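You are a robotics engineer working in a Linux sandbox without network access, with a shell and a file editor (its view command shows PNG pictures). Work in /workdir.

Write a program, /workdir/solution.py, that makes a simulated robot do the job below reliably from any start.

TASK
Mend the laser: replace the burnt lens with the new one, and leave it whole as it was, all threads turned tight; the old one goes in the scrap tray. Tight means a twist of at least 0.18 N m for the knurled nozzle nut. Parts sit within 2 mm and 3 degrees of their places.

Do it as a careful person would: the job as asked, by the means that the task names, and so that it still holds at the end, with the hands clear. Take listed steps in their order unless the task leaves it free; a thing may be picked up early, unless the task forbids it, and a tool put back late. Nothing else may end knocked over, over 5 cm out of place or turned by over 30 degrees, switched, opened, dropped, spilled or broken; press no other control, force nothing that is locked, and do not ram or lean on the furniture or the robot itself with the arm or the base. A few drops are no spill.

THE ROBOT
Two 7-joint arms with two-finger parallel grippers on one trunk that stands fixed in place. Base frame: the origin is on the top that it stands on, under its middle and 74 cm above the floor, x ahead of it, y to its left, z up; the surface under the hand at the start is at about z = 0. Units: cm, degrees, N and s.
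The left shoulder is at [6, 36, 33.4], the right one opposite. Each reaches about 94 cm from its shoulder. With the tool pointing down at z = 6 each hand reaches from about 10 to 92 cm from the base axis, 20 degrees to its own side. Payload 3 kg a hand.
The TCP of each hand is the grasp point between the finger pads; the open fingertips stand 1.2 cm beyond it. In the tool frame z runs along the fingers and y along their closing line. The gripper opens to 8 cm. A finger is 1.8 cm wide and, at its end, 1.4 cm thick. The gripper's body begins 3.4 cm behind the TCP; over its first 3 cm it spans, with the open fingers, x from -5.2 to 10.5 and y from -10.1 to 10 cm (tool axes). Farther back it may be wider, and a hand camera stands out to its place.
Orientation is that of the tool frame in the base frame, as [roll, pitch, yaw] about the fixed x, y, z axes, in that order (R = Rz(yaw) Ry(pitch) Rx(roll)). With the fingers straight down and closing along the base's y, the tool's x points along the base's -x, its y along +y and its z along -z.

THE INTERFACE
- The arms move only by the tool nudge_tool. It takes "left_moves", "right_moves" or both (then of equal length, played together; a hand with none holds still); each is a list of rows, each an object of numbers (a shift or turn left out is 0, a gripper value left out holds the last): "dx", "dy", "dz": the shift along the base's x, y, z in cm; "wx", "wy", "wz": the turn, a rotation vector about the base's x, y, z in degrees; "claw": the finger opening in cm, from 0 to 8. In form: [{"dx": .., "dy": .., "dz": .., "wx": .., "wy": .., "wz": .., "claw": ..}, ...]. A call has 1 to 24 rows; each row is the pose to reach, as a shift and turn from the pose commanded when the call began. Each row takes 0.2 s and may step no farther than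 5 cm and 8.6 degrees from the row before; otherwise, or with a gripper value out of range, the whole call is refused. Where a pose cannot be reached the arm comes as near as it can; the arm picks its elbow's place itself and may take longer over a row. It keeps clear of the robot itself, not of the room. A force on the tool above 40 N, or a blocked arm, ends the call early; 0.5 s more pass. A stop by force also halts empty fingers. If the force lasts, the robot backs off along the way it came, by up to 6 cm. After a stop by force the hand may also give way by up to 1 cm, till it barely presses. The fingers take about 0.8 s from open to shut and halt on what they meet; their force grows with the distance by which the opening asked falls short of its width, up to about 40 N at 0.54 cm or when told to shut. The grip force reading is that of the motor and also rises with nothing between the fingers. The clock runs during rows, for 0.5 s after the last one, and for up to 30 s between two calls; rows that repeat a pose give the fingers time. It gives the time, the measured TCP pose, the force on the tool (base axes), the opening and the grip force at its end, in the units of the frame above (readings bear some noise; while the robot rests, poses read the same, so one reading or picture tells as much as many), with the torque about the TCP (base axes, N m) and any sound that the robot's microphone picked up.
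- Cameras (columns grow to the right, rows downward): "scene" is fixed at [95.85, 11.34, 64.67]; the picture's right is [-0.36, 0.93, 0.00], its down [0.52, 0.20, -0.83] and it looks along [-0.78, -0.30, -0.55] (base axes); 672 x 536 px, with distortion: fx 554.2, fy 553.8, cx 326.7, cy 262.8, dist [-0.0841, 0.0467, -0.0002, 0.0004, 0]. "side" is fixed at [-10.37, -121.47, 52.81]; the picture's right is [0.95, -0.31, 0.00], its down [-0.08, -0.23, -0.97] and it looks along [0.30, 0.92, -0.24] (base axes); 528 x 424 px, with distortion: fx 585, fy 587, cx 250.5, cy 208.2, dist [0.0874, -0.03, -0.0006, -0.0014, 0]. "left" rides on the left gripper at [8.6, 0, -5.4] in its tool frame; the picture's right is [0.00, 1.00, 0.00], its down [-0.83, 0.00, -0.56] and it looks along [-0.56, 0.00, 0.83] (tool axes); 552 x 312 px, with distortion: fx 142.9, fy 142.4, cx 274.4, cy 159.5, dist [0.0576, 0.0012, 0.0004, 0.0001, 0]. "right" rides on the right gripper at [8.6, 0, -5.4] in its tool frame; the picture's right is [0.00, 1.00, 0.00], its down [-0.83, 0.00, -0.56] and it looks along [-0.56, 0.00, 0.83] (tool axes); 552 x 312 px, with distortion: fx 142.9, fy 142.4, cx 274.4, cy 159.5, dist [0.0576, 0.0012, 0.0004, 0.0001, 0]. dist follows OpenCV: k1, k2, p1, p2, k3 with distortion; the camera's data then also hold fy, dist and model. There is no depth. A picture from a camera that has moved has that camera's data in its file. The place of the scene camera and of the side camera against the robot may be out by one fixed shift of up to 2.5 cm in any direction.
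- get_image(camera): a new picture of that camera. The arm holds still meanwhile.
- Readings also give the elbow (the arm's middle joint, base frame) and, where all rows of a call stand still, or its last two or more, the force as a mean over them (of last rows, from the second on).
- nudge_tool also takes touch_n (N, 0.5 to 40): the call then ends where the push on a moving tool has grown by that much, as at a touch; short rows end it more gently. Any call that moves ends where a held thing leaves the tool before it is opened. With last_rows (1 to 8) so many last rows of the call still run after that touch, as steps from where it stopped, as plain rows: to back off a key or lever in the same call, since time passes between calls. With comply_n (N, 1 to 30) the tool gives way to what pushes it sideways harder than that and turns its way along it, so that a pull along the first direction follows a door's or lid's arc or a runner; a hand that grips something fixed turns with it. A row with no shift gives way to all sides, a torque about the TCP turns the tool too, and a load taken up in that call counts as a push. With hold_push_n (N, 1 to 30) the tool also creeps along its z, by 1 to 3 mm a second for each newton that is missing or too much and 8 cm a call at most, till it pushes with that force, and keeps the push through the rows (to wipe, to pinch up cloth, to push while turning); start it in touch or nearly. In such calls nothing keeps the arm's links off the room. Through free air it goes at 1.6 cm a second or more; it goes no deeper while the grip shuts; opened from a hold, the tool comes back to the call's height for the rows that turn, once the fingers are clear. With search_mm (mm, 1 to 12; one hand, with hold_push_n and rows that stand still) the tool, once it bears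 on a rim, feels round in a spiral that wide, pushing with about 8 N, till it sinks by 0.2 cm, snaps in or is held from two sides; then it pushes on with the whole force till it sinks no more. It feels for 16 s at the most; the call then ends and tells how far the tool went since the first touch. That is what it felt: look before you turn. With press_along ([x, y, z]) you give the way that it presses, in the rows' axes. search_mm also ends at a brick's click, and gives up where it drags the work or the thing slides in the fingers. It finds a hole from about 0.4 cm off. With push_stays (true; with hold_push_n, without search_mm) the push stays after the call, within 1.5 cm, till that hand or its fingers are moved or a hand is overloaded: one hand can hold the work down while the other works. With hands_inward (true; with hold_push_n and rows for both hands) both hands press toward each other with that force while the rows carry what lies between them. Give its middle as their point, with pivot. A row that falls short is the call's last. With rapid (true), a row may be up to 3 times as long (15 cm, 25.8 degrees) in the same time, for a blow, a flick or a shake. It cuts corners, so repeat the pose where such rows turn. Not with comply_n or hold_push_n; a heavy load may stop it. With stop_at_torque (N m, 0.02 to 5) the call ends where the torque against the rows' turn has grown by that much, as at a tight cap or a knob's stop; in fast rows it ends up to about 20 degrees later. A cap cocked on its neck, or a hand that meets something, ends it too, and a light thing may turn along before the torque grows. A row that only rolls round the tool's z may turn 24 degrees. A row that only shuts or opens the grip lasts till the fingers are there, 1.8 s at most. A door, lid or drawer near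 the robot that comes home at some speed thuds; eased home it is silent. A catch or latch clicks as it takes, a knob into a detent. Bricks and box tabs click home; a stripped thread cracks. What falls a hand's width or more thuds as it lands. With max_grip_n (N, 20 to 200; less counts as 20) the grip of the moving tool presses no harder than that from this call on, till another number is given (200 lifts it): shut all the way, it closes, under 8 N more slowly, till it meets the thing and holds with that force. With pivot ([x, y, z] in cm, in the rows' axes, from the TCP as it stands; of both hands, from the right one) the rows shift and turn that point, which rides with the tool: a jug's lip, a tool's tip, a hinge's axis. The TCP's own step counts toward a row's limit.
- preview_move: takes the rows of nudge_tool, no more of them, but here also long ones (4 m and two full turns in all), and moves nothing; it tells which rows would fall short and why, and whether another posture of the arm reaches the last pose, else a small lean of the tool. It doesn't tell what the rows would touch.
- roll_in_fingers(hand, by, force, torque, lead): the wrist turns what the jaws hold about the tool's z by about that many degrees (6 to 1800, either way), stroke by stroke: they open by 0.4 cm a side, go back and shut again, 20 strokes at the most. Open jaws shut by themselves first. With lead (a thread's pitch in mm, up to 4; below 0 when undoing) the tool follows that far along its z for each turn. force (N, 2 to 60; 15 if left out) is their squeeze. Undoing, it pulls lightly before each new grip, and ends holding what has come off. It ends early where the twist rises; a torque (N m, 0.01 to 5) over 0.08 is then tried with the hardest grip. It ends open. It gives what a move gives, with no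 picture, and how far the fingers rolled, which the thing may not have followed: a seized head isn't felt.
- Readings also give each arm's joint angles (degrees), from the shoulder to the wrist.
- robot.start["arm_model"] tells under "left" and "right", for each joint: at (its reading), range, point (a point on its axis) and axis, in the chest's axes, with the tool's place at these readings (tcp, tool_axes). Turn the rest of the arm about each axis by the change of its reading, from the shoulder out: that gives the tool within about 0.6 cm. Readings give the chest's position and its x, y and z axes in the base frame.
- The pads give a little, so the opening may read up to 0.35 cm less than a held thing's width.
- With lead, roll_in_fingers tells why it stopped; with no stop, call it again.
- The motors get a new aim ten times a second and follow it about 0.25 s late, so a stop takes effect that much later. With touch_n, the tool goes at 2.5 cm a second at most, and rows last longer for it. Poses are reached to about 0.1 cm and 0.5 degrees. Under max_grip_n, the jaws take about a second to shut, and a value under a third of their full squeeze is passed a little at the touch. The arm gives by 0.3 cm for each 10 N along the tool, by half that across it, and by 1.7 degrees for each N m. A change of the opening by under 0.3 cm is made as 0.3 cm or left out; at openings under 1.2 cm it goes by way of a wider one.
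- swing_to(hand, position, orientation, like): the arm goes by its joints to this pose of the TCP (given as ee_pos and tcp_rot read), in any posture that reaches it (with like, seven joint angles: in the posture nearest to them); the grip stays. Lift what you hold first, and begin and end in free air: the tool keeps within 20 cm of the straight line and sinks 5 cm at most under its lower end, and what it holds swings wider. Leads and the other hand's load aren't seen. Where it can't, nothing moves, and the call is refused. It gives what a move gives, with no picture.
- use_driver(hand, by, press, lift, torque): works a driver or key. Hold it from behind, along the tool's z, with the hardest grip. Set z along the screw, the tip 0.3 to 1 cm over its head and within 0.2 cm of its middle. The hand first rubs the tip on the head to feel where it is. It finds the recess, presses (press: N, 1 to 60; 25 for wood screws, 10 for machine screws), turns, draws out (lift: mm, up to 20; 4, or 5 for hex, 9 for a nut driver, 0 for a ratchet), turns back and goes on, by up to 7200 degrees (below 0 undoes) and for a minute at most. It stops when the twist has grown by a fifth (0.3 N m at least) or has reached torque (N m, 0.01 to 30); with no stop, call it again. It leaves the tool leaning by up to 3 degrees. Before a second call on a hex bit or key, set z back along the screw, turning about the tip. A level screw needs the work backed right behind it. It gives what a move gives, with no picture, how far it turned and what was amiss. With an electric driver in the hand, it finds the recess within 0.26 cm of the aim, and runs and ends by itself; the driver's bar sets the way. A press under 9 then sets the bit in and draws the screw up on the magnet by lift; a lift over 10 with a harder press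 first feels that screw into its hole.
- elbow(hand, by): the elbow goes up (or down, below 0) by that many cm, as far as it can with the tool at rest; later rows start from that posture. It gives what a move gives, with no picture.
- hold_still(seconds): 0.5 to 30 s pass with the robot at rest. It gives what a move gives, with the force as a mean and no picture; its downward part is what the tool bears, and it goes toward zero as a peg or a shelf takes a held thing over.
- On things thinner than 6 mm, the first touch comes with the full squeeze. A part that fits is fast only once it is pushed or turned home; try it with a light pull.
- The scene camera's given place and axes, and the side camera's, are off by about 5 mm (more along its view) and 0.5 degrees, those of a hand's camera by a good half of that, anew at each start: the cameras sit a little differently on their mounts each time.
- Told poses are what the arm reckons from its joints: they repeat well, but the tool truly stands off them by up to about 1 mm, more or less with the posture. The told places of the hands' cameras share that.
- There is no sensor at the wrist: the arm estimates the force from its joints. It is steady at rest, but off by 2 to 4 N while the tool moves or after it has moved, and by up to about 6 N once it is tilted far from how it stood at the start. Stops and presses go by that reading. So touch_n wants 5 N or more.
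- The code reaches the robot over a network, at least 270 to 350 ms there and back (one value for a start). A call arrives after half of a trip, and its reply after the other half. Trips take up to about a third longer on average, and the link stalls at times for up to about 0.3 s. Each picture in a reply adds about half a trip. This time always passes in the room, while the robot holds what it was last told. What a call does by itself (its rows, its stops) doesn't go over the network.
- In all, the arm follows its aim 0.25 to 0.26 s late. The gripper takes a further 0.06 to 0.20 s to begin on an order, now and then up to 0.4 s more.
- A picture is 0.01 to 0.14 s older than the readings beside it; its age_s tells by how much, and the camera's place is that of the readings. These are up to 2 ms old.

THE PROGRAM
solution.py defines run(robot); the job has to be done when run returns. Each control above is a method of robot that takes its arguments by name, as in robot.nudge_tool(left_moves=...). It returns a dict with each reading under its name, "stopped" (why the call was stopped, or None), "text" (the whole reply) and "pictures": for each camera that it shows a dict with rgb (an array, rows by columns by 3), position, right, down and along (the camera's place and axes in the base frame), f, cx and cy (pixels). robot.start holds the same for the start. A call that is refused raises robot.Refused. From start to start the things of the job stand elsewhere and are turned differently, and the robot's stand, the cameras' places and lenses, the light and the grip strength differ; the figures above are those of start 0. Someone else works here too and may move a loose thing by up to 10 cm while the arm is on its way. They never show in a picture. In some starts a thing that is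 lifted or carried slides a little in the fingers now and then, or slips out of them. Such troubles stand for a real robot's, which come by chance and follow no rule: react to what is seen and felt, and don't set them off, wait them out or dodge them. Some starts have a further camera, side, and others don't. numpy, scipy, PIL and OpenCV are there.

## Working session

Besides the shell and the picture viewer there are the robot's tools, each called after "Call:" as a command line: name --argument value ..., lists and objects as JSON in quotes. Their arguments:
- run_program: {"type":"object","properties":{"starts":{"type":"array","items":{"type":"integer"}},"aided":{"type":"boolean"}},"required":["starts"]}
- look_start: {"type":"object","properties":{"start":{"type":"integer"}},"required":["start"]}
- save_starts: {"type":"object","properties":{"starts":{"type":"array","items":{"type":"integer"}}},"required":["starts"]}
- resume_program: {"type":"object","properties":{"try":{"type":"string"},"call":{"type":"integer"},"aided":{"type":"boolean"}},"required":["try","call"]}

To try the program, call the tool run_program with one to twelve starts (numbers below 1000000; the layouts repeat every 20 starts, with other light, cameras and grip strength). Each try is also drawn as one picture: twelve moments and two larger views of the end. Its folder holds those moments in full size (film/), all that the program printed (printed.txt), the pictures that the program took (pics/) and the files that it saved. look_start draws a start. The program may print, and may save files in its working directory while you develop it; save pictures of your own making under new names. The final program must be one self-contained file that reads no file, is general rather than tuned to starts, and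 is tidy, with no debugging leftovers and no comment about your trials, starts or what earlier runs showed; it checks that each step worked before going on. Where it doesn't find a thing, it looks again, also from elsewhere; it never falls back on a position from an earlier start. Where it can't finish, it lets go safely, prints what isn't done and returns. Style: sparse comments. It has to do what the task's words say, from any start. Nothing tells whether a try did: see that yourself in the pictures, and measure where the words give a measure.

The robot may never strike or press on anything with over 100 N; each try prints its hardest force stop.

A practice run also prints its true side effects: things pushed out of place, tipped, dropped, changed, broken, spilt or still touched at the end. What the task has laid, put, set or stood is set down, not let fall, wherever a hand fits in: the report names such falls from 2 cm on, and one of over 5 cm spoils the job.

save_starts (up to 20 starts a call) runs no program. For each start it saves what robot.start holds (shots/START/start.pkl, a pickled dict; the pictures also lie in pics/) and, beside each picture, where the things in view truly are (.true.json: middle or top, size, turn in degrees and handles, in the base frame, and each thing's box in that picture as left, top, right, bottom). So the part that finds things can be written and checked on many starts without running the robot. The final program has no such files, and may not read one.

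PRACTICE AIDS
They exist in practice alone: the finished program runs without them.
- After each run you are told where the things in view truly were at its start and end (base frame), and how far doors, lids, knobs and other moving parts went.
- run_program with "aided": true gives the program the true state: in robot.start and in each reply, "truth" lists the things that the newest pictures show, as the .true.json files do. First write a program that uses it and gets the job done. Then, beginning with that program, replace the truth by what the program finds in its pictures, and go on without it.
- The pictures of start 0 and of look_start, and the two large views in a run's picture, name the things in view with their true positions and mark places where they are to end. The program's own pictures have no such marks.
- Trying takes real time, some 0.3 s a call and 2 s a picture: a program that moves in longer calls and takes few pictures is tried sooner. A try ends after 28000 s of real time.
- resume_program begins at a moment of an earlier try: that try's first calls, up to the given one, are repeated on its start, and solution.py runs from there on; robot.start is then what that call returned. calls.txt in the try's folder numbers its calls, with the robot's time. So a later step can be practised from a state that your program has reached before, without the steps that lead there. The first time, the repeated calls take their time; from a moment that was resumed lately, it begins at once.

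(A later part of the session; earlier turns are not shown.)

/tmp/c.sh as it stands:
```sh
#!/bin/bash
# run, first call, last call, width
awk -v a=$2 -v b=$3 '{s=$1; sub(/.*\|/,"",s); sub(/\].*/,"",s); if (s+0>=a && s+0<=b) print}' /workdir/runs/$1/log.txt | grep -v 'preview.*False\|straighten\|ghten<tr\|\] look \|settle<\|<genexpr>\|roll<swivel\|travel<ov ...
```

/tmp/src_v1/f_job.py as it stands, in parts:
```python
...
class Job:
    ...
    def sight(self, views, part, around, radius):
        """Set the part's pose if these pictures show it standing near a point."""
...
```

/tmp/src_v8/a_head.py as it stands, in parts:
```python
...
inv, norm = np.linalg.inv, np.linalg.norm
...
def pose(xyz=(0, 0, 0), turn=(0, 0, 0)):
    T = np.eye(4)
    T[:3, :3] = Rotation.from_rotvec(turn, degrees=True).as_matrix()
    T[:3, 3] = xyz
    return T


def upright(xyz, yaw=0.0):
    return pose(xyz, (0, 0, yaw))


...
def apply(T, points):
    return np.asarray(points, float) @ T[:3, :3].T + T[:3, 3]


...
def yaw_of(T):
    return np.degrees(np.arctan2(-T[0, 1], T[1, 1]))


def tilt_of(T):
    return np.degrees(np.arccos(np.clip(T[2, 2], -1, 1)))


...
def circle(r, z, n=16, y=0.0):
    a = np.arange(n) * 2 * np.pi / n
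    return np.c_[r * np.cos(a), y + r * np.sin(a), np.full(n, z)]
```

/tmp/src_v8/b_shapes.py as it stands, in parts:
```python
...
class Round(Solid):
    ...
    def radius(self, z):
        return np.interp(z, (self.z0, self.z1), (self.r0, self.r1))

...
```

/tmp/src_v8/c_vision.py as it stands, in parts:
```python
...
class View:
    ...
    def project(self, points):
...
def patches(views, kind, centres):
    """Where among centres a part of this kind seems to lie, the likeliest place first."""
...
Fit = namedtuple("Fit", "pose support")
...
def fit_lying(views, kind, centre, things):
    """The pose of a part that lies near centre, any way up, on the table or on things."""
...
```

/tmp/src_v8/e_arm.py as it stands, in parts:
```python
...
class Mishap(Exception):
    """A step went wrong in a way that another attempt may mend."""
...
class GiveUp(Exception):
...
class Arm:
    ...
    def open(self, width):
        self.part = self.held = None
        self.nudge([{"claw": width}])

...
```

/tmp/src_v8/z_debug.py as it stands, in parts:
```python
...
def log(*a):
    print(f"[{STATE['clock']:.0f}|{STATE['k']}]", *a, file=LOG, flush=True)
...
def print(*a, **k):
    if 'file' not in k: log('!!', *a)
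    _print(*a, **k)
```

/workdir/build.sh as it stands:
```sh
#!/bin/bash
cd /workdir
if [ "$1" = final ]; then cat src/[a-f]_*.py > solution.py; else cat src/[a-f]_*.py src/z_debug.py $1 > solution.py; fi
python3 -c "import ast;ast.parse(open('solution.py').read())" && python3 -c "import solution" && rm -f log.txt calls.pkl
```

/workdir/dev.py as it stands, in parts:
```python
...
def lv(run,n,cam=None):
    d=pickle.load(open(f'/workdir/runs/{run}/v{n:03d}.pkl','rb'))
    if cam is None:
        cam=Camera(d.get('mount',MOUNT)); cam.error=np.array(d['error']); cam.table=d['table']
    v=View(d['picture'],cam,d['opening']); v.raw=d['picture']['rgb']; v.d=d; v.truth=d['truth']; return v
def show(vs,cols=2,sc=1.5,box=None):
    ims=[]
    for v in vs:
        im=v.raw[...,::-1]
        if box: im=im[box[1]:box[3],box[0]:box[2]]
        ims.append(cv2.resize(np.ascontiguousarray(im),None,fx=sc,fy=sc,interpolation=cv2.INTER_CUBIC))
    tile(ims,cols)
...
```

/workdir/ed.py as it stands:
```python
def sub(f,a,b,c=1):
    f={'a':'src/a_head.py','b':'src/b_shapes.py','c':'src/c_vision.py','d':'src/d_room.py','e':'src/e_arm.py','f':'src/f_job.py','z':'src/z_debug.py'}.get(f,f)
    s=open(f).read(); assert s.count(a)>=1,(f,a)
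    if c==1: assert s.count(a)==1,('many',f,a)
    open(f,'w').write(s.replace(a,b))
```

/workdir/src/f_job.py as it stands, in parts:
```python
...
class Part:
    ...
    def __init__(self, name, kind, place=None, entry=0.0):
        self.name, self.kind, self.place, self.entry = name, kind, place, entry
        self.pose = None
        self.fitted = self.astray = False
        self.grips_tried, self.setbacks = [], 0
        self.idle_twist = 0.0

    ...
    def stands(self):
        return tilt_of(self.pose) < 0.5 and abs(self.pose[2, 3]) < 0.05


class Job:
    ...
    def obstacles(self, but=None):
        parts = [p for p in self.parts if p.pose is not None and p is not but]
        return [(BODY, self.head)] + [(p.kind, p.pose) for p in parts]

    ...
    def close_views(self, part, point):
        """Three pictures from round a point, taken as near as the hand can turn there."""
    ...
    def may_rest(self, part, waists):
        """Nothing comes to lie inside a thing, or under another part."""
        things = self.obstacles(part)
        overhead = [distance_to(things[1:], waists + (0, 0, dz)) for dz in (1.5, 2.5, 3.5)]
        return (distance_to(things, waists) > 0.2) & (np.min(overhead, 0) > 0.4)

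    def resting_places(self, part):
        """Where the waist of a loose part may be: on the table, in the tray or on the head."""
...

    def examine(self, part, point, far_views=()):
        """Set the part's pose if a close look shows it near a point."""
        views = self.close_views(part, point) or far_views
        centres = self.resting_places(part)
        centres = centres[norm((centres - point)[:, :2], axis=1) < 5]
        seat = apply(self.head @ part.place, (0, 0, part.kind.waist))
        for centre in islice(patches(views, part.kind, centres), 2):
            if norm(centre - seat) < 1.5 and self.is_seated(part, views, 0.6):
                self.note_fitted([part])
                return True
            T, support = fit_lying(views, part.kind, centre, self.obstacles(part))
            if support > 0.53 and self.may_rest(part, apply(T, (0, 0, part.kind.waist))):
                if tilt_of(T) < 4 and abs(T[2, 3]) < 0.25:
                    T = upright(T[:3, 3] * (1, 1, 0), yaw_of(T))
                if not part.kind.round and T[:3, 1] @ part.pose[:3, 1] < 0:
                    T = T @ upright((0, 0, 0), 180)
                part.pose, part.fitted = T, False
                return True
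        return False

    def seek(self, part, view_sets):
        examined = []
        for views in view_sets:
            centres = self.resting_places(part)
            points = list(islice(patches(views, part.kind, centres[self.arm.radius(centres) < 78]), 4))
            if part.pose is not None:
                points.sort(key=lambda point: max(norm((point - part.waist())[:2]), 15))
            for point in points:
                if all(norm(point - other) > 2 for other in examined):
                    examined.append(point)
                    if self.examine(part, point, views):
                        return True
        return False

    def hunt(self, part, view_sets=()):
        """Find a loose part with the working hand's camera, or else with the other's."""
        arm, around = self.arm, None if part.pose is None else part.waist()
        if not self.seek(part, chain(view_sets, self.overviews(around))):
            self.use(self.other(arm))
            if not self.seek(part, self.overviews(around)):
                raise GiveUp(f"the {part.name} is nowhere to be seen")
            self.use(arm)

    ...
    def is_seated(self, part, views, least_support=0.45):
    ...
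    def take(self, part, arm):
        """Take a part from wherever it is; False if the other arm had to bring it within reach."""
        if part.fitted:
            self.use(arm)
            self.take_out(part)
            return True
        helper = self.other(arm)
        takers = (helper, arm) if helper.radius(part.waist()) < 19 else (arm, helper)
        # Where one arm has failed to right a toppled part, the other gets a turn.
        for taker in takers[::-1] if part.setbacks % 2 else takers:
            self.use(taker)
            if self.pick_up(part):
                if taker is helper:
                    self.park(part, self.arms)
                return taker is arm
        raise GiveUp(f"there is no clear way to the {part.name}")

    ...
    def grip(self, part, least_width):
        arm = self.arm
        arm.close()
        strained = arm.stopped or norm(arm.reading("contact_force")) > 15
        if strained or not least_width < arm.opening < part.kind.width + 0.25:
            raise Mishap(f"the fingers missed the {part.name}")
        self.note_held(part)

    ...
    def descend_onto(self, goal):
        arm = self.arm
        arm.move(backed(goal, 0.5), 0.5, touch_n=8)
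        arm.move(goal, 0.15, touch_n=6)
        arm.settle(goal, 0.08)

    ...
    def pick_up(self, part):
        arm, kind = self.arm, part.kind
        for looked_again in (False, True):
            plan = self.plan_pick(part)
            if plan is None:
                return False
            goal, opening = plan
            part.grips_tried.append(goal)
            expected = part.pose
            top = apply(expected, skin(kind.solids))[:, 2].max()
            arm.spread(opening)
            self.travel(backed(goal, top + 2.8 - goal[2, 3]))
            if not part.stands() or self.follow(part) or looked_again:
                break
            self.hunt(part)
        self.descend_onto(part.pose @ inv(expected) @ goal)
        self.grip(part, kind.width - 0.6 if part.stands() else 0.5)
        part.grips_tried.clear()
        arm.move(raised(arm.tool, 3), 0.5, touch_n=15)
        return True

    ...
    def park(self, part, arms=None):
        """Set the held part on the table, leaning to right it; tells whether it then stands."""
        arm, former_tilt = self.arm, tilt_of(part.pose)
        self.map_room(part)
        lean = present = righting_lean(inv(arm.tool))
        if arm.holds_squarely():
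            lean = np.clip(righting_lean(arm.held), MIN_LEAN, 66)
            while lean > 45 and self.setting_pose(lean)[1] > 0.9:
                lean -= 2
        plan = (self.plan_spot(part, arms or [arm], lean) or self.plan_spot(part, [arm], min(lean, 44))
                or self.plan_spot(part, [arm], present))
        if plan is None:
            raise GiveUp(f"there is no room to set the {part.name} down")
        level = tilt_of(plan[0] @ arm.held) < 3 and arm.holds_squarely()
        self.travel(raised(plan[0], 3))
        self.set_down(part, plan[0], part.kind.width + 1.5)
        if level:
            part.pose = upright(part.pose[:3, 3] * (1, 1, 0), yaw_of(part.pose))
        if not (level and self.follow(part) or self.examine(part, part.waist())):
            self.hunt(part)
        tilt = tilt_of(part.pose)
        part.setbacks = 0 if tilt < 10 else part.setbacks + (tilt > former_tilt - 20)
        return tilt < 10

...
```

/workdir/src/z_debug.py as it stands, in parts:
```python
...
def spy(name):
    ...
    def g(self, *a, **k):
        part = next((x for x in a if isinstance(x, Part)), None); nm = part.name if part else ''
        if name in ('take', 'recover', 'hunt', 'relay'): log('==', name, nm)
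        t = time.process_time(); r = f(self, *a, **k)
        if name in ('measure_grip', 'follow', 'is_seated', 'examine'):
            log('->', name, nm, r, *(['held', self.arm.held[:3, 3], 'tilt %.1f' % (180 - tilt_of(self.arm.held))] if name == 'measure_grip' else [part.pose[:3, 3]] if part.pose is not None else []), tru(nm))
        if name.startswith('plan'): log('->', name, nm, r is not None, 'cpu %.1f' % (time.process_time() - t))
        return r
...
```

```bash
cd /workdir && cp -r src /tmp/src_v9 && cat > /tmp/e1.py <<'EOF'
exec(open('ed.py').read())
s=open('src/f_job.py').read()
a=s.index('    def examine(self'); b=s.index('    def hunt(self')
s=s[:a]+'''    def examine(self, part, point, far_views=()):
        """Fits of the part from a close look near a point; a place that misled before counts less."""
        views = self.close_views(part, point) or far_views
        centres = self.resting_places(part)
        centres = centres[norm((centres - point)[:, :2], axis=1) < 5]
        seat, found = self.head @ part.place, []
        for centre in islice(patches(views, part.kind, centres), 2):
            if norm(centre - apply(seat, (0, 0, part.kind.waist))) < 1.5 and self.is_seated(part, views, 0.6):
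                return [Fit(seat, 1.0)]
            T, support = fit_lying(views, part.kind, centre, self.obstacles(part))
            waist = apply(T, (0, 0, part.kind.waist))
            if support > 0.53 and self.may_rest(part, waist):
                found.append(Fit(T, support - 0.15 * sum(norm(waist - at) < 2 for at in part.misled)))
        return found

    def note_found(self, part, found):
        """Take the best of these fits as the part's pose; False if there is none."""
        if not found:
            return False
        T = max(found, key=lambda one: one.support).pose
        part.fitted = np.allclose(T, self.head @ part.place)
        if tilt_of(T) < 4 and abs(T[2, 3]) < 0.25:
            T = upright(T[:3, 3] * (1, 1, 0), yaw_of(T))
        if not part.kind.round and T[:3, 1] @ part.pose[:3, 1] < 0:
            T = T @ upright((0, 0, 0), 180)
        part.pose = T
        return True

    def seek(self, part, view_sets):
        """Examine likely places until one is beyond doubt; a doubtful one has to be the best in sight."""
        examined, found = [], []
        for views in view_sets:
            centres = self.resting_places(part)
            points = list(islice(patches(views, part.kind, centres[self.arm.radius(centres) < 78]), 4))
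            if part.pose is not None:
                points.sort(key=lambda point: max(norm((point - part.waist())[:2]), 15))
            for point in points:
                sure = any(one.support > 0.7 for one in found)
                if not sure and all(norm(point - other) > 2 for other in examined):
                    examined.append(point)
                    found += self.examine(part, point, views)
            if any(one.support > 0.53 for one in found):
                break
        return self.note_found(part, found)

'''+s[b:]
open('src/f_job.py','w').write(s)
sub('f',"self.grips_tried, self.setbacks = [], 0","self.grips_tried, self.misled, self.setbacks = [], [], 0")
sub('f','''        raise GiveUp(f"there is no clear way to the {part.name}")''','''        part.misled.append(part.waist())
        part.astray = True
        raise Mishap(f"there is no clear way to the {part.name}")''')
sub('f','''        self.descend_onto(part.pose @ inv(expected) @ goal)
        self.grip(part, kind.width - 0.6 if part.stands() else 0.5)
        part.grips_tried.clear()
''','''        part.misled.append(part.waist())
        self.descend_onto(part.pose @ inv(expected) @ goal)
        self.grip(part, kind.width - 0.6 if part.stands() else 0.5)
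        part.grips_tried, part.misled = [], []
''')
sub('f',"or self.examine(part, part.waist())):","or self.note_found(part, self.examine(part, part.waist()))):")
sub('z',"""log('->', name, nm, r, *(""","""log('->', name, nm, [(f.pose[:3, 3], round(f.support, 2)) for f in r] if name == 'examine' else r, *(""")
EOF
python3 /tmp/e1.py && awk 'length>110' src/[a-f]*.py; /tmp/c.sh 048_start811 100 175 170 | head -70; grep -n "look " runs/048_start811/log.txt | sed -n 12,30p | cut -c1-120
```

```text
[100] l stroke<unscrew<take_out [30.9 -0.53 12.25] yaw 43.0 tilt 0.1 F [4.5, -1.5, -0.4] w 2.47 
[101] l regrip<unscrew<take_out [30.89 -0.52 12.19] yaw 116.8 tilt 0.1 F [2.5, 2.0, 1.4] w 2.43 
[102] l stroke<unscrew<take_out [30.9 -0.53 12.27] yaw 42.2 tilt 0.3 F [2.7, 0.5, -1.0] w 2.43 
[103] l regrip<unscrew<take_out [30.87 -0.49 12.13] yaw 116.6 tilt 0.2 F [0.7, -0.5, -1.2] w 2.49 
[104] l stroke<unscrew<take_out [30.93 -0.51 12.2 ] yaw 42.0 tilt 0.1 F [3.9, 2.3, -0.3] w 2.49 
[105] l regrip<unscrew<take_out [30.88 -0.53 12.13] yaw 117.2 tilt 0.2 F [2.2, 1.7, 0.5] w 2.45 
[106] l stroke<unscrew<take_out [30.88 -0.55 12.21] yaw 42.3 tilt 0.1 F [0.9, 1.4, -3.0] w 2.45 
[107] l regrip<unscrew<take_out [30.86 -0.49 12.14] yaw 116.2 tilt 0.1 F [1.7, 1.1, -0.9] w 2.49 
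[108] l stroke<unscrew<take_out [30.92 -0.5 12.22] yaw 41.6 tilt 0.2 F [2.4, -0.8, -0.3] w 2.49 
[109] l regrip<unscrew<take_out [30.86 -0.5 12.13] yaw 116.5 tilt 0.3 F [1.4, 2.6, -0.5] w 2.45 
[110] l stroke<unscrew<take_out [30.88 -0.54 12.18] yaw 41.6 tilt 0.1 F [0.7, 0.2, -0.5] w 2.45 
[111] l pulls_free<unscrew<take_out [30.88 -0.5 13.24] yaw 41.5 tilt 0.1 F [-0.1, 1.9, -2.9] w 2.45 
[112] l move<take_out<take [30.88 -0.48 14.93] yaw 41.5 tilt 0.1 F [-1.1, 1.0, -4.3] w 2.45 
[113] -> plan_spot nozzle nut True cpu 0.6
[114] l move<travel<park [33.95 9.87 12.78] yaw -78.7 tilt 0.1 F [0.3, -1.9, -0.5] w 0.0 row 17: the held thing left the tool 
[114] !! Trying again: the nozzle nut slipped.
[114] == recover nozzle nut
[115] l open<recover<persist [33.95 9.87 12.77] yaw -78.7 tilt 0.1 F [0.1, -2.0, -0.6] w 3.19 
[116] l recover<persist<run [33.93 9.87 16.76] yaw -78.7 tilt 0.1 F [-1.1, 1.2, -1.7] w 3.19 
[116] == hunt nozzle nut
[124] l move<travel<close_views [37.79 1.29 22.48] yaw -77.7 tilt 0.3 F [-0.6, 1.2, 0.4] w 3.19 
[125] l move<travel<close_views [36.34 -2.55 14. ] yaw 23.4 tilt 0.2 F [-0.3, 0.3, 1.4] w 3.19 
[131] lying [38.43 -2.94 3. ] -> [37.24 -2.6 1.1 ] tilt 44 support 0.33
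[131] lying [34.6 -1.78 8.07] -> [33.71 -2.07 7.93] tilt 61 support 0.47
[131] -> examine nozzle nut False [33.95 9.87 0. ] [([18.5, 20.9, 0.8], 179.0, 180), ([34.1, -23.9, 0.8], -50.0, 0)]
[133] l move<travel<close_views [36.05 -2.01 15.99] yaw -96.3 tilt 0.1 F [-1.5, -0.6, -1.5] w 3.19 
[134] l move<travel<close_views [35.9 -1.58 18. ] yaw 23.1 tilt 0.1 F [0.6, 0.9, -0.5] w 3.19 
[139] lying [34.49 -1.67 8.57] -> [34.77 -1.44 9.08] tilt 113 support 0.46
[139] lying [38.11 -3.01 3. ] -> [36.03 -2.82 1.28] tilt 90 support 0.59
[139] -> examine nozzle nut True [35.22 -2.84 1.28] [([18.5, 20.9, 0.8], 179.0, 180), ([34.1, -23.9, 0.8], -50.0, 0)]
[139] == take nozzle nut
[139] -> plan_pick nozzle nut False cpu 2.0
[139] -> plan_pick nozzle nut False cpu 3.0
[140] l move<travel<withdraw [51.29 10.07 33.03] yaw -112.2 tilt 0.1 F [-2.1, -2.0, -1.1] w 3.19 
[141] l move<travel<withdraw [62.06 27.97 47.98] yaw -8.2 tilt 0.2 F [-0.8, 1.5, 0.1] w 3.19 
[141] -> plan_pick nozzle nut False cpu 2.3
[141] -> plan_pick nozzle nut False cpu 3.4
[141] !! Stopped: there is no clear way to the nozzle nut. Not done: take off the nozzle nut; take off the gas nozzle; take off the pressure ring; put the burnt lens in t
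[142] r open<let_go<run [ 18.97 -82.05 37.99] yaw -74.1 tilt 0.3 F [0.8, 0.8, -0.3] w 8.0 
[143] r let_go<run<<module> [ 18.9 -82.02 41.99] yaw -74.1 tilt 0.3 F [1.2, -0.1, -0.5] w 8.0 
[144] r move<travel<withdraw [ 19.02 -82.03 37.97] yaw -74.1 tilt 0.1 F [0.1, 0.4, 0.1] w 8.0 
57:[97|50] look 12 look<close_views<examine lag [-0.03  0.02 -0.  ]
61:[102|54] look 13 look<close_views<examine lag [ 0.   -0.03  0.02]
97:[196|86] look 14 look<follow<park lag [ 0.03 -0.   -0.  ]
136:[292|119] look 15 look<overviews<seek lag [-0.01  0.    0.01]
139:[297|122] look 16 look<overviews<seek lag [-0.02 -0.03 -0.01]
143:[306|126] look 17 look<close_views<examine lag [-0.02  0.    0.01]
146:[310|129] look 18 look<close_views<examine lag [-0.01 -0.04 -0.02]
148:[312|131] look 19 look<close_views<examine lag [-0.03 -0.02  0.05]
155:[328|135] look 20 look<close_views<examine lag [-0.02 -0.    0.01]
157:[331|137] look 21 look<close_views<examine lag [ 0.02 -0.03  0.02]
159:[333|139] look 22 look<close_views<examine lag [-0.03 -0.04  0.04]
```

```bash
cd /workdir && echo "048_start811 14 2" > v/resume.txt && ./build.sh x12.py && sed -n 112,120p runs/048_start811/calls.txt | cut -c1-150
```

```text
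112 277.4 s nudge_tool
113 278.5 s preview_move
114 282.5 s nudge_tool
115 284.3 s hold_still
116 285.7 s nudge_tool
117 288.3 s nudge_tool
118 288.6 s preview_move
119 292.1 s nudge_tool
120 292.4 s get_image
```

Call:
resume_program --try "runs/048_start811" --call 116 --aided true

```text
start 811: the program ran to its end; ended at 630 s after 177 calls; force stops 0; side effects: none; picture: runs/049_start811/film.png
truly, at the start (base frame, cm): lens middle [22.3, -29.3, 1.0], turned -81.0 degrees; gas nozzle middle [31.0, -6.0, 12.0], turned -90.0 degrees; knurled nozzle nut middle [31.0, -0.5, 10.6], turned -90.0 degrees; knurled nozzle nut middle [31.0, -11.5, 10.6], turned -90.0 degrees; burnt lens middle [31.0, -6.0, 6.9], turned -90.0 degrees; scrap tray top [31.0, 24.0, 0.4], turned -90.0 degrees; leaflet middle [61.6, -6.1, 13.3], turned -73.0 degrees; scrap tray middle [31.0, 24.0, 1.4], turned -90.0 degrees; torch middle [68.0, 38.0, 2.2], turned -70.0 degrees
truly, at the end (base frame, cm): lens middle [22.3, -29.3, 1.0], turned -81.0 degrees; gas nozzle middle [31.0, -6.0, 12.0], turned -90.0 degrees; knurled nozzle nut middle [46.6, 37.1, 0.8], turned 105.0 degrees; knurled nozzle nut middle [34.1, -23.9, 0.8], turned -50.0 degrees; burnt lens middle [31.0, -6.0, 6.9], turned -90.0 degrees; scrap tray top [31.0, 24.0, 0.4], turned -90.0 degrees
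Trying again: there is no clear way to the nozzle nut.
Trying again: there is no clear way to the nozzle nut.
Trying again: there is no clear way to the nozzle nut.
step done
```

```bash
cd /workdir && /tmp/c.sh 049_start811 0 200 190 | cut -c1-190; python3 -c "
import json,glob
print(glob.glob('runs/049_start811/*'))"
```

```text
[0] == hunt nozzle nut
[8] l move<travel<close_views [33.17 -2.23 23.6 ] yaw -84.7 tilt 0.2 F [0.3, 1.0, 2.8] w 3.19 
[9] l move<travel<close_views [34.73 -2.98 16.21] yaw 21.6 tilt 0.3 F [-0.4, 0.7, 0.7] w 3.19 
[14] lying [34.43 -1.86 8.33] -> [33.77 -1.87 7.94] tilt 59 support 0.48
[14] lying [38.06 -3.11 2.8 ] -> [37.64 -3.04 1.28] tilt 90 support 0.40
[14] -> examine nozzle nut [] [30.84 -0.54 9.8 ] [([18.5, 20.9, 0.8], 179.0, 180), ([34.1, -23.9, 0.8], -50.0, 0)]
[16] l move<travel<close_views [31.06 3.95 12.61] yaw -97.1 tilt 0.1 F [0.9, -2.9, 0.0] w 3.19 
[17] l move<travel<close_views [27.09 10.65 9.12] yaw 23.9 tilt 0.1 F [0.4, -0.4, 0.1] w 3.19 
[18] l move<travel<close_views [26.2 11.07 8.08] yaw 23.9 tilt 0.4 F [2.1, -0.5, 1.7] w 3.19 
[23] lying [18.5 20.5 1.1] -> [18.24 20.83 0.81] tilt 180 support 0.58
[23] -> examine nozzle nut [(array([18.24, 20.83, 1.62]), np.float64(0.58))] [30.84 -0.54 9.8 ] [([18.5, 20.9, 0.8], 179.0, 180), ([34.1, -23.9, 0.8], -50.0, 0)]
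[31] lying [-6.75 3.5 1.1 ] -> [-4.6 4.54 1.1 ] tilt 44 support 0.77
[31] -> examine nozzle nut [(array([-4.34, 4.04, 0.52]), np.float64(0.77))] [30.84 -0.54 9.8 ] [([18.5, 20.9, 0.8], 179.0, 180), ([34.1, -23.9, 0.8], -50.0, 0)]
[31] == take nozzle nut
[31] -> plan_pick nozzle nut False cpu 2.4
[31] -> plan_pick nozzle nut False cpu 3.4
[32] l move<travel<withdraw [44.45 14.15 28.04] yaw -112.1 tilt 0.1 F [0.6, 0.9, -1.4] w 3.19 
[33] l move<travel<withdraw [62.03 28.02 48.03] yaw -7.9 tilt 0.1 F [-0.7, -0.2, -1.9] w 3.19 
[33] -> plan_pick nozzle nut False cpu 2.5
[33] -> plan_pick nozzle nut False cpu 3.6
[33] !! Trying again: there is no clear way to the nozzle nut.
[33] == recover nozzle nut
[34] r open<recover<persist [ 18.92 -82.01 37.98] yaw -74.1 tilt 0.3 F [1.0, 0.8, -0.4] w 8.0 
[35] r recover<persist<run [ 18.88 -82.01 42. ] yaw -74.1 tilt 0.3 F [1.2, 0.5, -1.3] w 8.0 
[35] == hunt nozzle nut
[53] lying [-6.67 2.75 1.1 ] -> [-4.91 2.84 1.28] tilt 90 support 0.83
[53] lying [-7.25 -2. 1.1 ] -> [-0.83 -2.87 1.1 ] tilt 44 support 0.81
[53] -> examine nozzle nut [(array([-4.99, 2.03, 1.28]), np.float64(0.68)), (array([-0.28, -2.94, 0.52]), np.float64(0.81))] [-4.34 4.04 0.52] [([18.5, 20.9, 0.8], 179.0, 180), ([34.1, -23.9
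[53] == take nozzle nut
[54] r move<travel<withdraw [ 52.94 -26.46 39.31] yaw 101.4 tilt 0.3 F [0.4, 0.2, -0.3] w 8.0 
[56] r move<travel<withdraw [ 46.86 -60.91 38.63] yaw 13.6 tilt 0.3 F [0.8, 1.0, -0.4] w 8.0 
[58] r move<travel<withdraw [ 18.94 -81.97 37.97] yaw -74.4 tilt 0.3 F [0.0, 1.6, -0.6] w 8.0 
[59] -> plan_pick nozzle nut False cpu 2.4
[59] -> plan_pick nozzle nut False cpu 3.3
[60] l move<travel<withdraw [62.04 27.98 48.01] yaw -7.9 tilt 0.1 F [-1.6, 0.4, -1.8] w 3.19 
[60] -> plan_pick nozzle nut False cpu 2.4
[60] -> plan_pick nozzle nut False cpu 3.3
[60] !! Trying again: there is no clear way to the nozzle nut.
[60] == recover nozzle nut
[61] r open<recover<persist [ 18.85 -81.95 37.93] yaw -74.3 tilt 0.2 F [0.5, 1.1, -0.9] w 8.0 
[62] r recover<persist<run [ 18.78 -81.93 41.93] yaw -74.3 tilt 0.2 F [0.7, 0.2, -1.4] w 8.0 
[62] == hunt nozzle nut
[80] lying [-6.67 3.17 1.1 ] -> [-6.39 2.86 1.28] tilt 90 support 0.75
[80] lying [-7. -1.5 1.1] -> [-5.08 2.87 1.28] tilt 90 support 0.85
[80] -> examine nozzle nut [(array([-6.39, 2.05, 1.28]), np.float64(0.75)), (array([-5.11, 2.06, 1.28]), np.float64(0.7))] [-0.28 -2.94 0.52] [([18.5, 20.9, 0.8], 179.0, 180), ([34.1, -23.9,
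[80] == take nozzle nut
[81] r move<travel<withdraw [ 52.88 -26.45 39.34] yaw 101.3 tilt 0.2 F [-0.2, 1.1, -0.9] w 8.0 
[83] r move<travel<withdraw [ 46.77 -60.91 38.62] yaw 13.8 tilt 0.2 F [1.9, -0.5, -0.7] w 8.0 
[85] r move<travel<withdraw [ 18.92 -82.06 37.99] yaw -74.3 tilt 0.1 F [0.7, 0.4, -0.7] w 8.0 
[86] -> plan_pick nozzle nut False cpu 2.0
[86] -> plan_pick nozzle nut False cpu 2.9
[87] l move<travel<withdraw [62.03 28.01 47.98] yaw -8.4 tilt 0.1 F [0.1, -1.0, -1.0] w 3.19 
[87] -> plan_pick nozzle nut False cpu 1.7
[87] -> plan_pick nozzle nut False cpu 2.6
[87] !! Trying again: there is no clear way to the nozzle nut.
[87] == recover nozzle nut
[88] r open<recover<persist [ 18.76 -82.04 37.98] yaw -74.3 tilt 0.1 F [0.4, 0.5, -0.2] w 8.0 
[89] r recover<persist<run [ 18.78 -82.03 41.98] yaw -74.3 tilt 0.1 F [0.9, 0.5, -0.8] w 8.0 
[89] == hunt nozzle nut
[107] lying [-6.5 3. 1.1] -> [-5.01 2.93 1.28] tilt 90 support 0.85
[107] lying [-7. -1.5 1.1] -> [-4.99 2.93 1.28] tilt 90 support 0.86
[107] -> examine nozzle nut [(array([-5.06, 2.12, 1.28]), np.float64(0.55)), (array([-5.03, 2.12, 1.28]), np.float64(0.56))] [-6.39 2.05 1.28] [([18.5, 20.9, 0.8], 179.0, 180), ([34.1, -23.9
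[109] r move<travel<close_views [28.99 10.44 24.03] yaw 93.4 tilt 0.1 F [1.3, 0.2, -0.4] w 8.0 
[110] r move<travel<close_views [22.29 17.19 8.17] yaw -1.9 tilt 0.4 F [1.5, -0.5, -0.6] w 8.0 
[117] lying [18.5 20.75 1.1 ] -> [18.38 20.92 0.81] tilt 180 support 0.76
[117] -> examine nozzle nut [(array([18.38, 20.92, 1.62]), np.float64(0.76))] [-6.39 2.05 1.28] [([18.5, 20.9, 0.8], 179.0, 180), ([34.1, -23.9, 0.8], -50.0, 0)]
[117] == take nozzle nut
[118] r move<travel<withdraw [22.1 17.2 18.05] yaw -121.5 tilt 0.4 F [0.9, 1.6, -0.4] w 8.0 
[120] r move<travel<withdraw [49.14 -4.15 23.02] yaw 160.3 tilt 0.4 F [1.2, 0.3, -0.3] w 8.0 
[121] r move<travel<withdraw [ 57.67 -36.41 28.03] yaw 82.4 tilt 0.4 F [1.0, 0.9, -0.6] w 8.0 
[123] r move<travel<withdraw [ 45.52 -66.17 33.04] yaw 3.8 tilt 0.3 F [2.3, -0.3, -0.8] w 8.0 
[124] r move<travel<withdraw [ 18.93 -82.05 38.02] yaw -74.4 tilt 0.2 F [1.4, 0.1, -2.0] w 8.0 
[126] -> plan_pick nozzle nut True cpu 0.6
[127] l open<spread<pick_up [62.04 28.01 47.97] yaw -8.4 tilt 0.1 F [0.5, 0.1, -0.5] w 4.1 
[128] l move<travel<pick_up [39.6 17.12 26.23] yaw -119.1 tilt 11.1 F [2.8, 1.0, -1.1] w 4.1 
[129] l move<travel<pick_up [19.13 20.02 4.37] yaw 129.8 tilt 22.2 F [-2.0, 1.0, -0.5] w 4.1 
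[130] l move<descend_onto<pick_up [19.14 20.02 4.37] yaw 129.8 tilt 22.2 F [-1.8, 1.0, -0.4] w 4.1 ['left hand out of reach, approached as far as the arm can: row 1 (row 1: joint 4 at its en
[131] l move<descend_onto<pick_up [18.58 20.59 2.13] yaw 129.8 tilt 22.0 F [-1.0, 0.3, 0.7] w 4.1 
[132] l move<descend_onto<pick_up [18.52 20.77 1.7 ] yaw 130.4 tilt 22.0 F [-1.0, 0.1, 0.1] w 4.1 
[134] l close<grip<pick_up [18.5 20.76 1.69] yaw 129.8 tilt 22.3 F [-1.8, -0.1, 0.3] w 2.43 
[135] l move<pick_up<take [18.54 20.67 4.68] yaw 129.9 tilt 21.8 F [-2.0, 1.0, -3.9] w 2.43 
[139] -> plan_spot nozzle nut False cpu 1.1
[141] -> plan_spot nozzle nut True cpu 0.6
[142] l move<travel<park [23.97 18.17 11.72] yaw 129.9 tilt 21.8 F [-1.6, -0.1, -4.2] w 2.43 
[144] l move<travel<park [32.15 21.54 11.69] yaw -157.0 tilt 0.2 F [0.7, 0.9, -1.4] w 2.43 
[146] l move<travel<park [39.5 28.23 11.69] yaw -83.4 tilt 22.0 F [-4.9, -0.3, -1.7] w 2.43 
[148] l move<travel<park [44.97 37.87 11.67] yaw -10.1 tilt 44.0 F [-0.5, -1.0, -2.0] w 2.43 
[153] l move<travel<park [44.97 37.85 5. ] yaw -10.0 tilt 44.1 F [1.6, -0.4, 0.1] w 2.43 
[154] l move<set_down<park [44.98 37.81 3.5 ] yaw -10.0 tilt 43.7 F [0.1, -0.9, 0.2] w 2.43 
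[155] l lower<set_down<park [45. 37.77 1.99] yaw -10.0 tilt 43.8 F [0.1, -1.8, 0.9] w 2.43 row 12: touch 
[156] l open<set_down<park [44.99 37.78 1.98] yaw -10.0 tilt 43.8 F [-0.2, -1.7, 0.4] w 4.12 
[157] l move<set_down<park [45. 37.77 6.46] yaw -10.0 tilt 44.1 F [1.0, -1.2, -4.0] w 4.12 
[159] l move<travel<close_views [44.98 37.75 33.46] yaw -10.0 tilt 44.1 F [0.1, -2.3, -2.4] w 4.12 
[160] l move<travel<close_views [44.51 37.89 33.47] yaw 33.8 tilt 22.0 F [0.9, -0.6, -1.5] w 4.12 
[162] l move<travel<close_views [44.03 37.95 33.44] yaw 77.8 tilt 0.1 F [-1.8, 0.3, -1.0] w 4.12 
[163] l move<travel<close_views [44.07 37.89 8.42] yaw 78.2 tilt 0.2 F [-0.1, 0.4, 1.1] w 4.12 
[170] lying [46.38 37.38 1.1 ] -> [46.54 37.1 0.81] tilt 0 support 0.86
[170] -> examine nozzle nut [(array([46.54, 37.1 , 0. ]), np.float64(0.86))] [45.01 37.77 1.78] [([46.6, 37.1, 0.8], 105.0, 0), ([34.1, -23.9, 0.8], -50.0, 0)]
[170] !! step done
[171] l open<let_go<run [43.85 37.88 8.27] yaw -162.5 tilt 0.1 F [-0.6, 0.2, -0.1] w 4.83 
[172] l let_go<run<<module> [43.8 37.82 12.24] yaw -162.5 tilt 0.1 F [1.4, 0.3, -2.4] w 4.83 
[173] l move<travel<withdraw [53.25 33.82 30.08] yaw -85.3 tilt 0.1 F [-0.9, -0.1, -0.3] w 4.83 
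[175] l move<travel<withdraw [62.08 28.02 48.03] yaw -8.0 tilt 0.0 F [-1.4, 2.7, -1.4] w 4.83 
['runs/049_start811/v005.pkl', 'runs/049_start811/v011.pkl', 'runs/049_start811/v007.pkl', 'runs/049_start811/log.txt', 'runs/049_start811/film', 'runs/049_start811/v015.pkl', 'runs/049_start811/calls.txt', 'runs/049_start811/solution.py', 'runs/049_start811/v017.pkl', 'runs/049_start811/v010.pkl', 'runs/049_start811/v001.pkl', 'runs/049_start811/v019.pkl', 'runs/049_start811/v003.pkl', 'runs/049_start811/v018.pkl', 'runs/049_start811/v009.pkl', 'runs/049_start811/v012.pkl', 'runs/049_start811/v008.pkl', 'runs/049_start811/v004.pkl', 'runs/049_start811/v016.pkl', 'runs/049_start811/v002.pkl', 'runs/049_start811/printed.txt', 'runs/049_start811/v014.pkl', 'runs/049_start811/v013.pkl', 'runs/049_start811/v020.pkl', 'runs/049_start811/calls.pkl', 'runs/049_start811/pics', 'runs/049_start811/v006.pkl', 'runs/049_start811/film.png']
```

View /workdir/runs/049_start811/film.png

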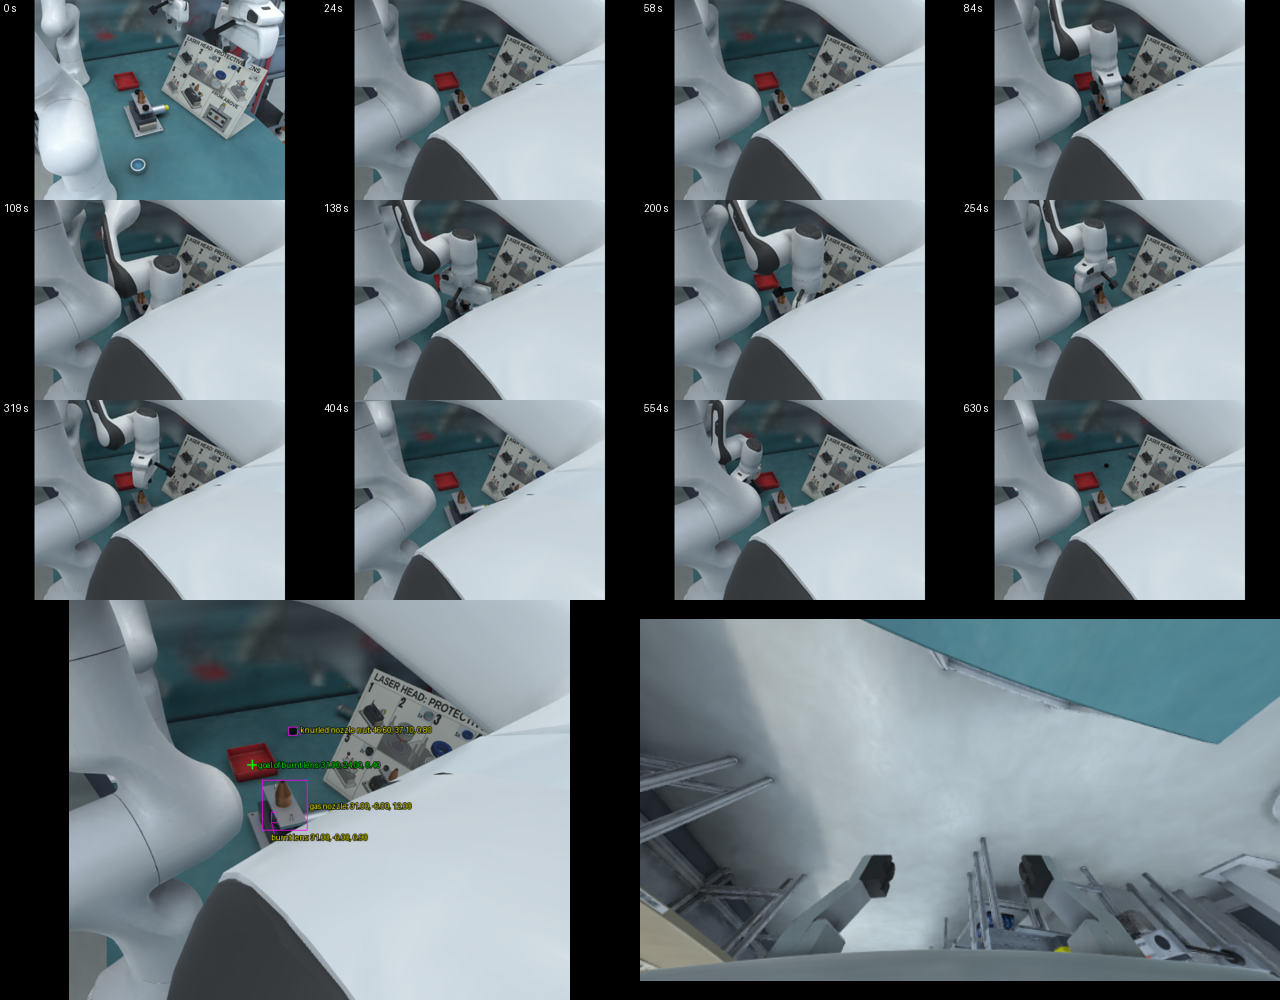

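```bash
cd /workdir && cat dev.py | head -60; grep -n "\] look" runs/049_start811/log.txt | cut -c1-80
```

```text
import sys,pickle,glob,time,json
src=''.join(open(f).read() for f in sorted(glob.glob('/workdir/src/[a-d]_*.py')))
exec(src)
np.set_printoptions(precision=3,suppress=True,linewidth=200)
MOUNT=np.eye(4); a_=np.arctan2(0.56,0.8285)
MOUNT[:3]=np.array([[0,1,0],[-np.cos(a_),0,-np.sin(a_)],[-np.sin(a_),0,np.cos(a_)],[8.6,0,-5.4]]).T
def mkview(run,name,cam,opening=8.0,side='left'):
    d=pickle.load(open(f'/workdir/runs/{run}/{name}.pkl','rb')); p=d['pictures'][side]
    T=np.eye(4); T[:3]=np.array([p[k] for k in ("right","down","along","position")]).T
    v=View(p,cam,T@inv(MOUNT),opening); v.truth=d.get('truth'); v.raw=p['rgb']; return v
def overlay(v,pieces,T,others=(),sc=4,pad=14,box=None):
    P,D=visible_outline(v,pieces,T,others); uv=v.project(apply(T,P))
    lo=np.maximum(uv.min(0)-pad,0).astype(int); hi=np.minimum(uv.max(0)+pad,v.size).astype(int)
    if box is not None: lo,hi=np.array(box[:2]),np.array(box[2:])
    im=v.raw[lo[1]:hi[1],lo[0]:hi[0],::-1].copy()
    im[~v.open[lo[1]:hi[1],lo[0]:hi[0]],2]+=20
    im=cv2.resize(im,None,fx=sc,fy=sc,interpolation=cv2.INTER_CUBIC)
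    for u in (uv-lo+0.5)*sc-0.5: cv2.circle(im,tuple(np.rint(u).astype(int)),1,(0,0,255),-1)
    return im
def tile(ims,cols,out='/workdir/v/m.png'):
    h=max(i.shape[0] for i in ims); w=max(i.shape[1] for i in ims)
    ims=[np.pad(i,((0,h-i.shape[0]),(0,w-i.shape[1]),(0,0))) for i in ims]
    while len(ims)%cols: ims.append(ims[0]*0)
    cv2.imwrite(out,np.vstack([np.hstack(ims[k:k+cols]) for k in range(0,len(ims),cols)]))
def lv(run,n,cam=None):
    d=pickle.load(open(f'/workdir/runs/{run}/v{n:03d}.pkl','rb'))
    if cam is None:
        cam=Camera(d.get('mount',MOUNT)); cam.error=np.array(d['error']); cam.table=d['table']
    v=View(d['picture'],cam,d['opening']); v.raw=d['picture']['rgb']; v.d=d; v.truth=d['truth']; return v
def show(vs,cols=2,sc=1.5,box=None):
    ims=[]
    for v in vs:
        im=v.raw[...,::-1]
        if box: im=im[box[1]:box[3],box[0]:box[2]]
        ims.append(cv2.resize(np.ascontiguousarray(im),None,fx=sc,fy=sc,interpolation=cv2.INTER_CUBIC))
    tile(ims,cols)
import os
KINDS=[NUT,NUT,PLATE,RING,BURNT,LENS]; NAMES=['knurled nozzle nut']*2+['gas nozzle','pressure ring','burnt lens','lens']
def cases(pattern='016_start*'):
    out=[]
    for run in sorted(glob.glob('/workdir/runs/'+pattern)):
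        run=os.path.basename(run); C={}
        for f in sorted(glob.glob(f'/workdir/runs/{run}/v*.pkl')):
            d=pickle.load(open(f,'rb'))
            if d.get('tag'):
                c=C.setdefault(d['tag'][0],dict(run=run,idx=d['tag'][0],drop=[],over=[],close=[]))
                c[d['tag'][1]].append(int(f[-7:-4])); c['head']=d['head']
                if d['tag'][1]=='close':
                    c['parts']=d['parts']; p=d['parts'][c['idx']][0][:3,3]+(0,0,KINDS[c['idx']].height/2)
                    ts=[t for t in d['truth'] if t['name']==NAMES[c['idx']]]
                    if ts and 'centre' not in c:
                        t=min(ts,key=lambda t:norm(t['centre']-p)); c['centre']=np.array(t['centre']); c['tilt']=t['tilt']
        out+=[c for c in C.values() if 'centre' in c]
    return out
def crop(v,p,r=3.8,size=150):
    uv=v.project(p); h=int(np.clip(r*v.focal[0]/apply(inv(v.frame()),p)[2],8,80)); u=np.rint(uv).astype(int)
    im=np.pad(v.raw[...,::-1],((200,200),(200,200),(0,0)))[u[1]+200-h:u[1]+200+h,u[0]+200-h:u[0]+200+h]
    return cv2.resize(np.ascontiguousarray(im),(size,size),interpolation=cv2.INTER_CUBIC) if im.size else np.zeros((size,size,3),np.uint8)
5:[293|4] look 1 look<overviews<seek lag [0.01 0.04 0.02]
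7:[296|6] look 2 look<overviews<seek lag [-0.02  0.    0.  ]
11:[305|10] look 3 look<close_views<examine lag [0.02 0.04 0.01]
13:[308|12] look 4 look<close_views<examine lag [-0.   -0.01  0.02]
15:[310|14] look 5 look<close_views<examine lag [-0.05  0.02 -0.03]
23:[329|19] look 6 look<close_views<examine lag [-0.03  0.04 -0.01]
25:[332|21] look 7 look<close_views<examine lag [-0.06 -0.03 -0.05]
27:[334|23] look 8 look<close_views<examine lag [-0.05  0.03  0.01]
59:[377|43] look 9 look<overviews<seek lag [ 0.02 -0.05  0.03]
61:[380|45] look 10 look<overviews<seek lag [0.03 0.03 0.03]
97:[430|70] look 11 look<overviews<seek lag [-0.01 -0.02  0.01]
99:[433|72] look 12 look<overviews<seek lag [0.04 0.07 0.03]
135:[481|97] look 13 look<overviews<seek lag [ 0.01 -0.04  0.02]
137:[484|99] look 14 look<overviews<seek lag [0.01 0.04 0.05]
152:[502|111] look 15 look<close_views<examine lag [ 0.03 -0.02  0.01]
155:[506|114] look 16 look<close_views<examine lag [0.04 0.03 0.02]
158:[510|117] look 17 look<close_views<examine lag [0.   0.02 0.01]
211:[605|164] look 18 look<close_views<examine lag [-0.03  0.02  0.01]
214:[610|167] look 19 look<close_views<examine lag [0.02 0.01 0.01]
217:[614|170] look 20 look<close_views<examine lag [-0. -0.  0.]
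```

```bash
cd /workdir && cat > /tmp/t1.py <<'EOF'
exec(open('/workdir/dev.py').read())
R='049_start811'
vs=[lv(R,n) for n in (1,2,9,10,6,7)]
for v in vs:
    v.raw=v.raw.copy()
    for p in [(-5,3,1),(-5,-3,1),(18.5,20.9,0.8),(0,0,0),(7,0,0)]:
        u=np.rint(v.project(np.array(p,float))).astype(int); cv2.circle(v.raw,tuple(u),7,(255,0,0),1)
show(vs,2,1.4)
EOF
python3 /tmp/t1.py
```

```text
(no output)
```

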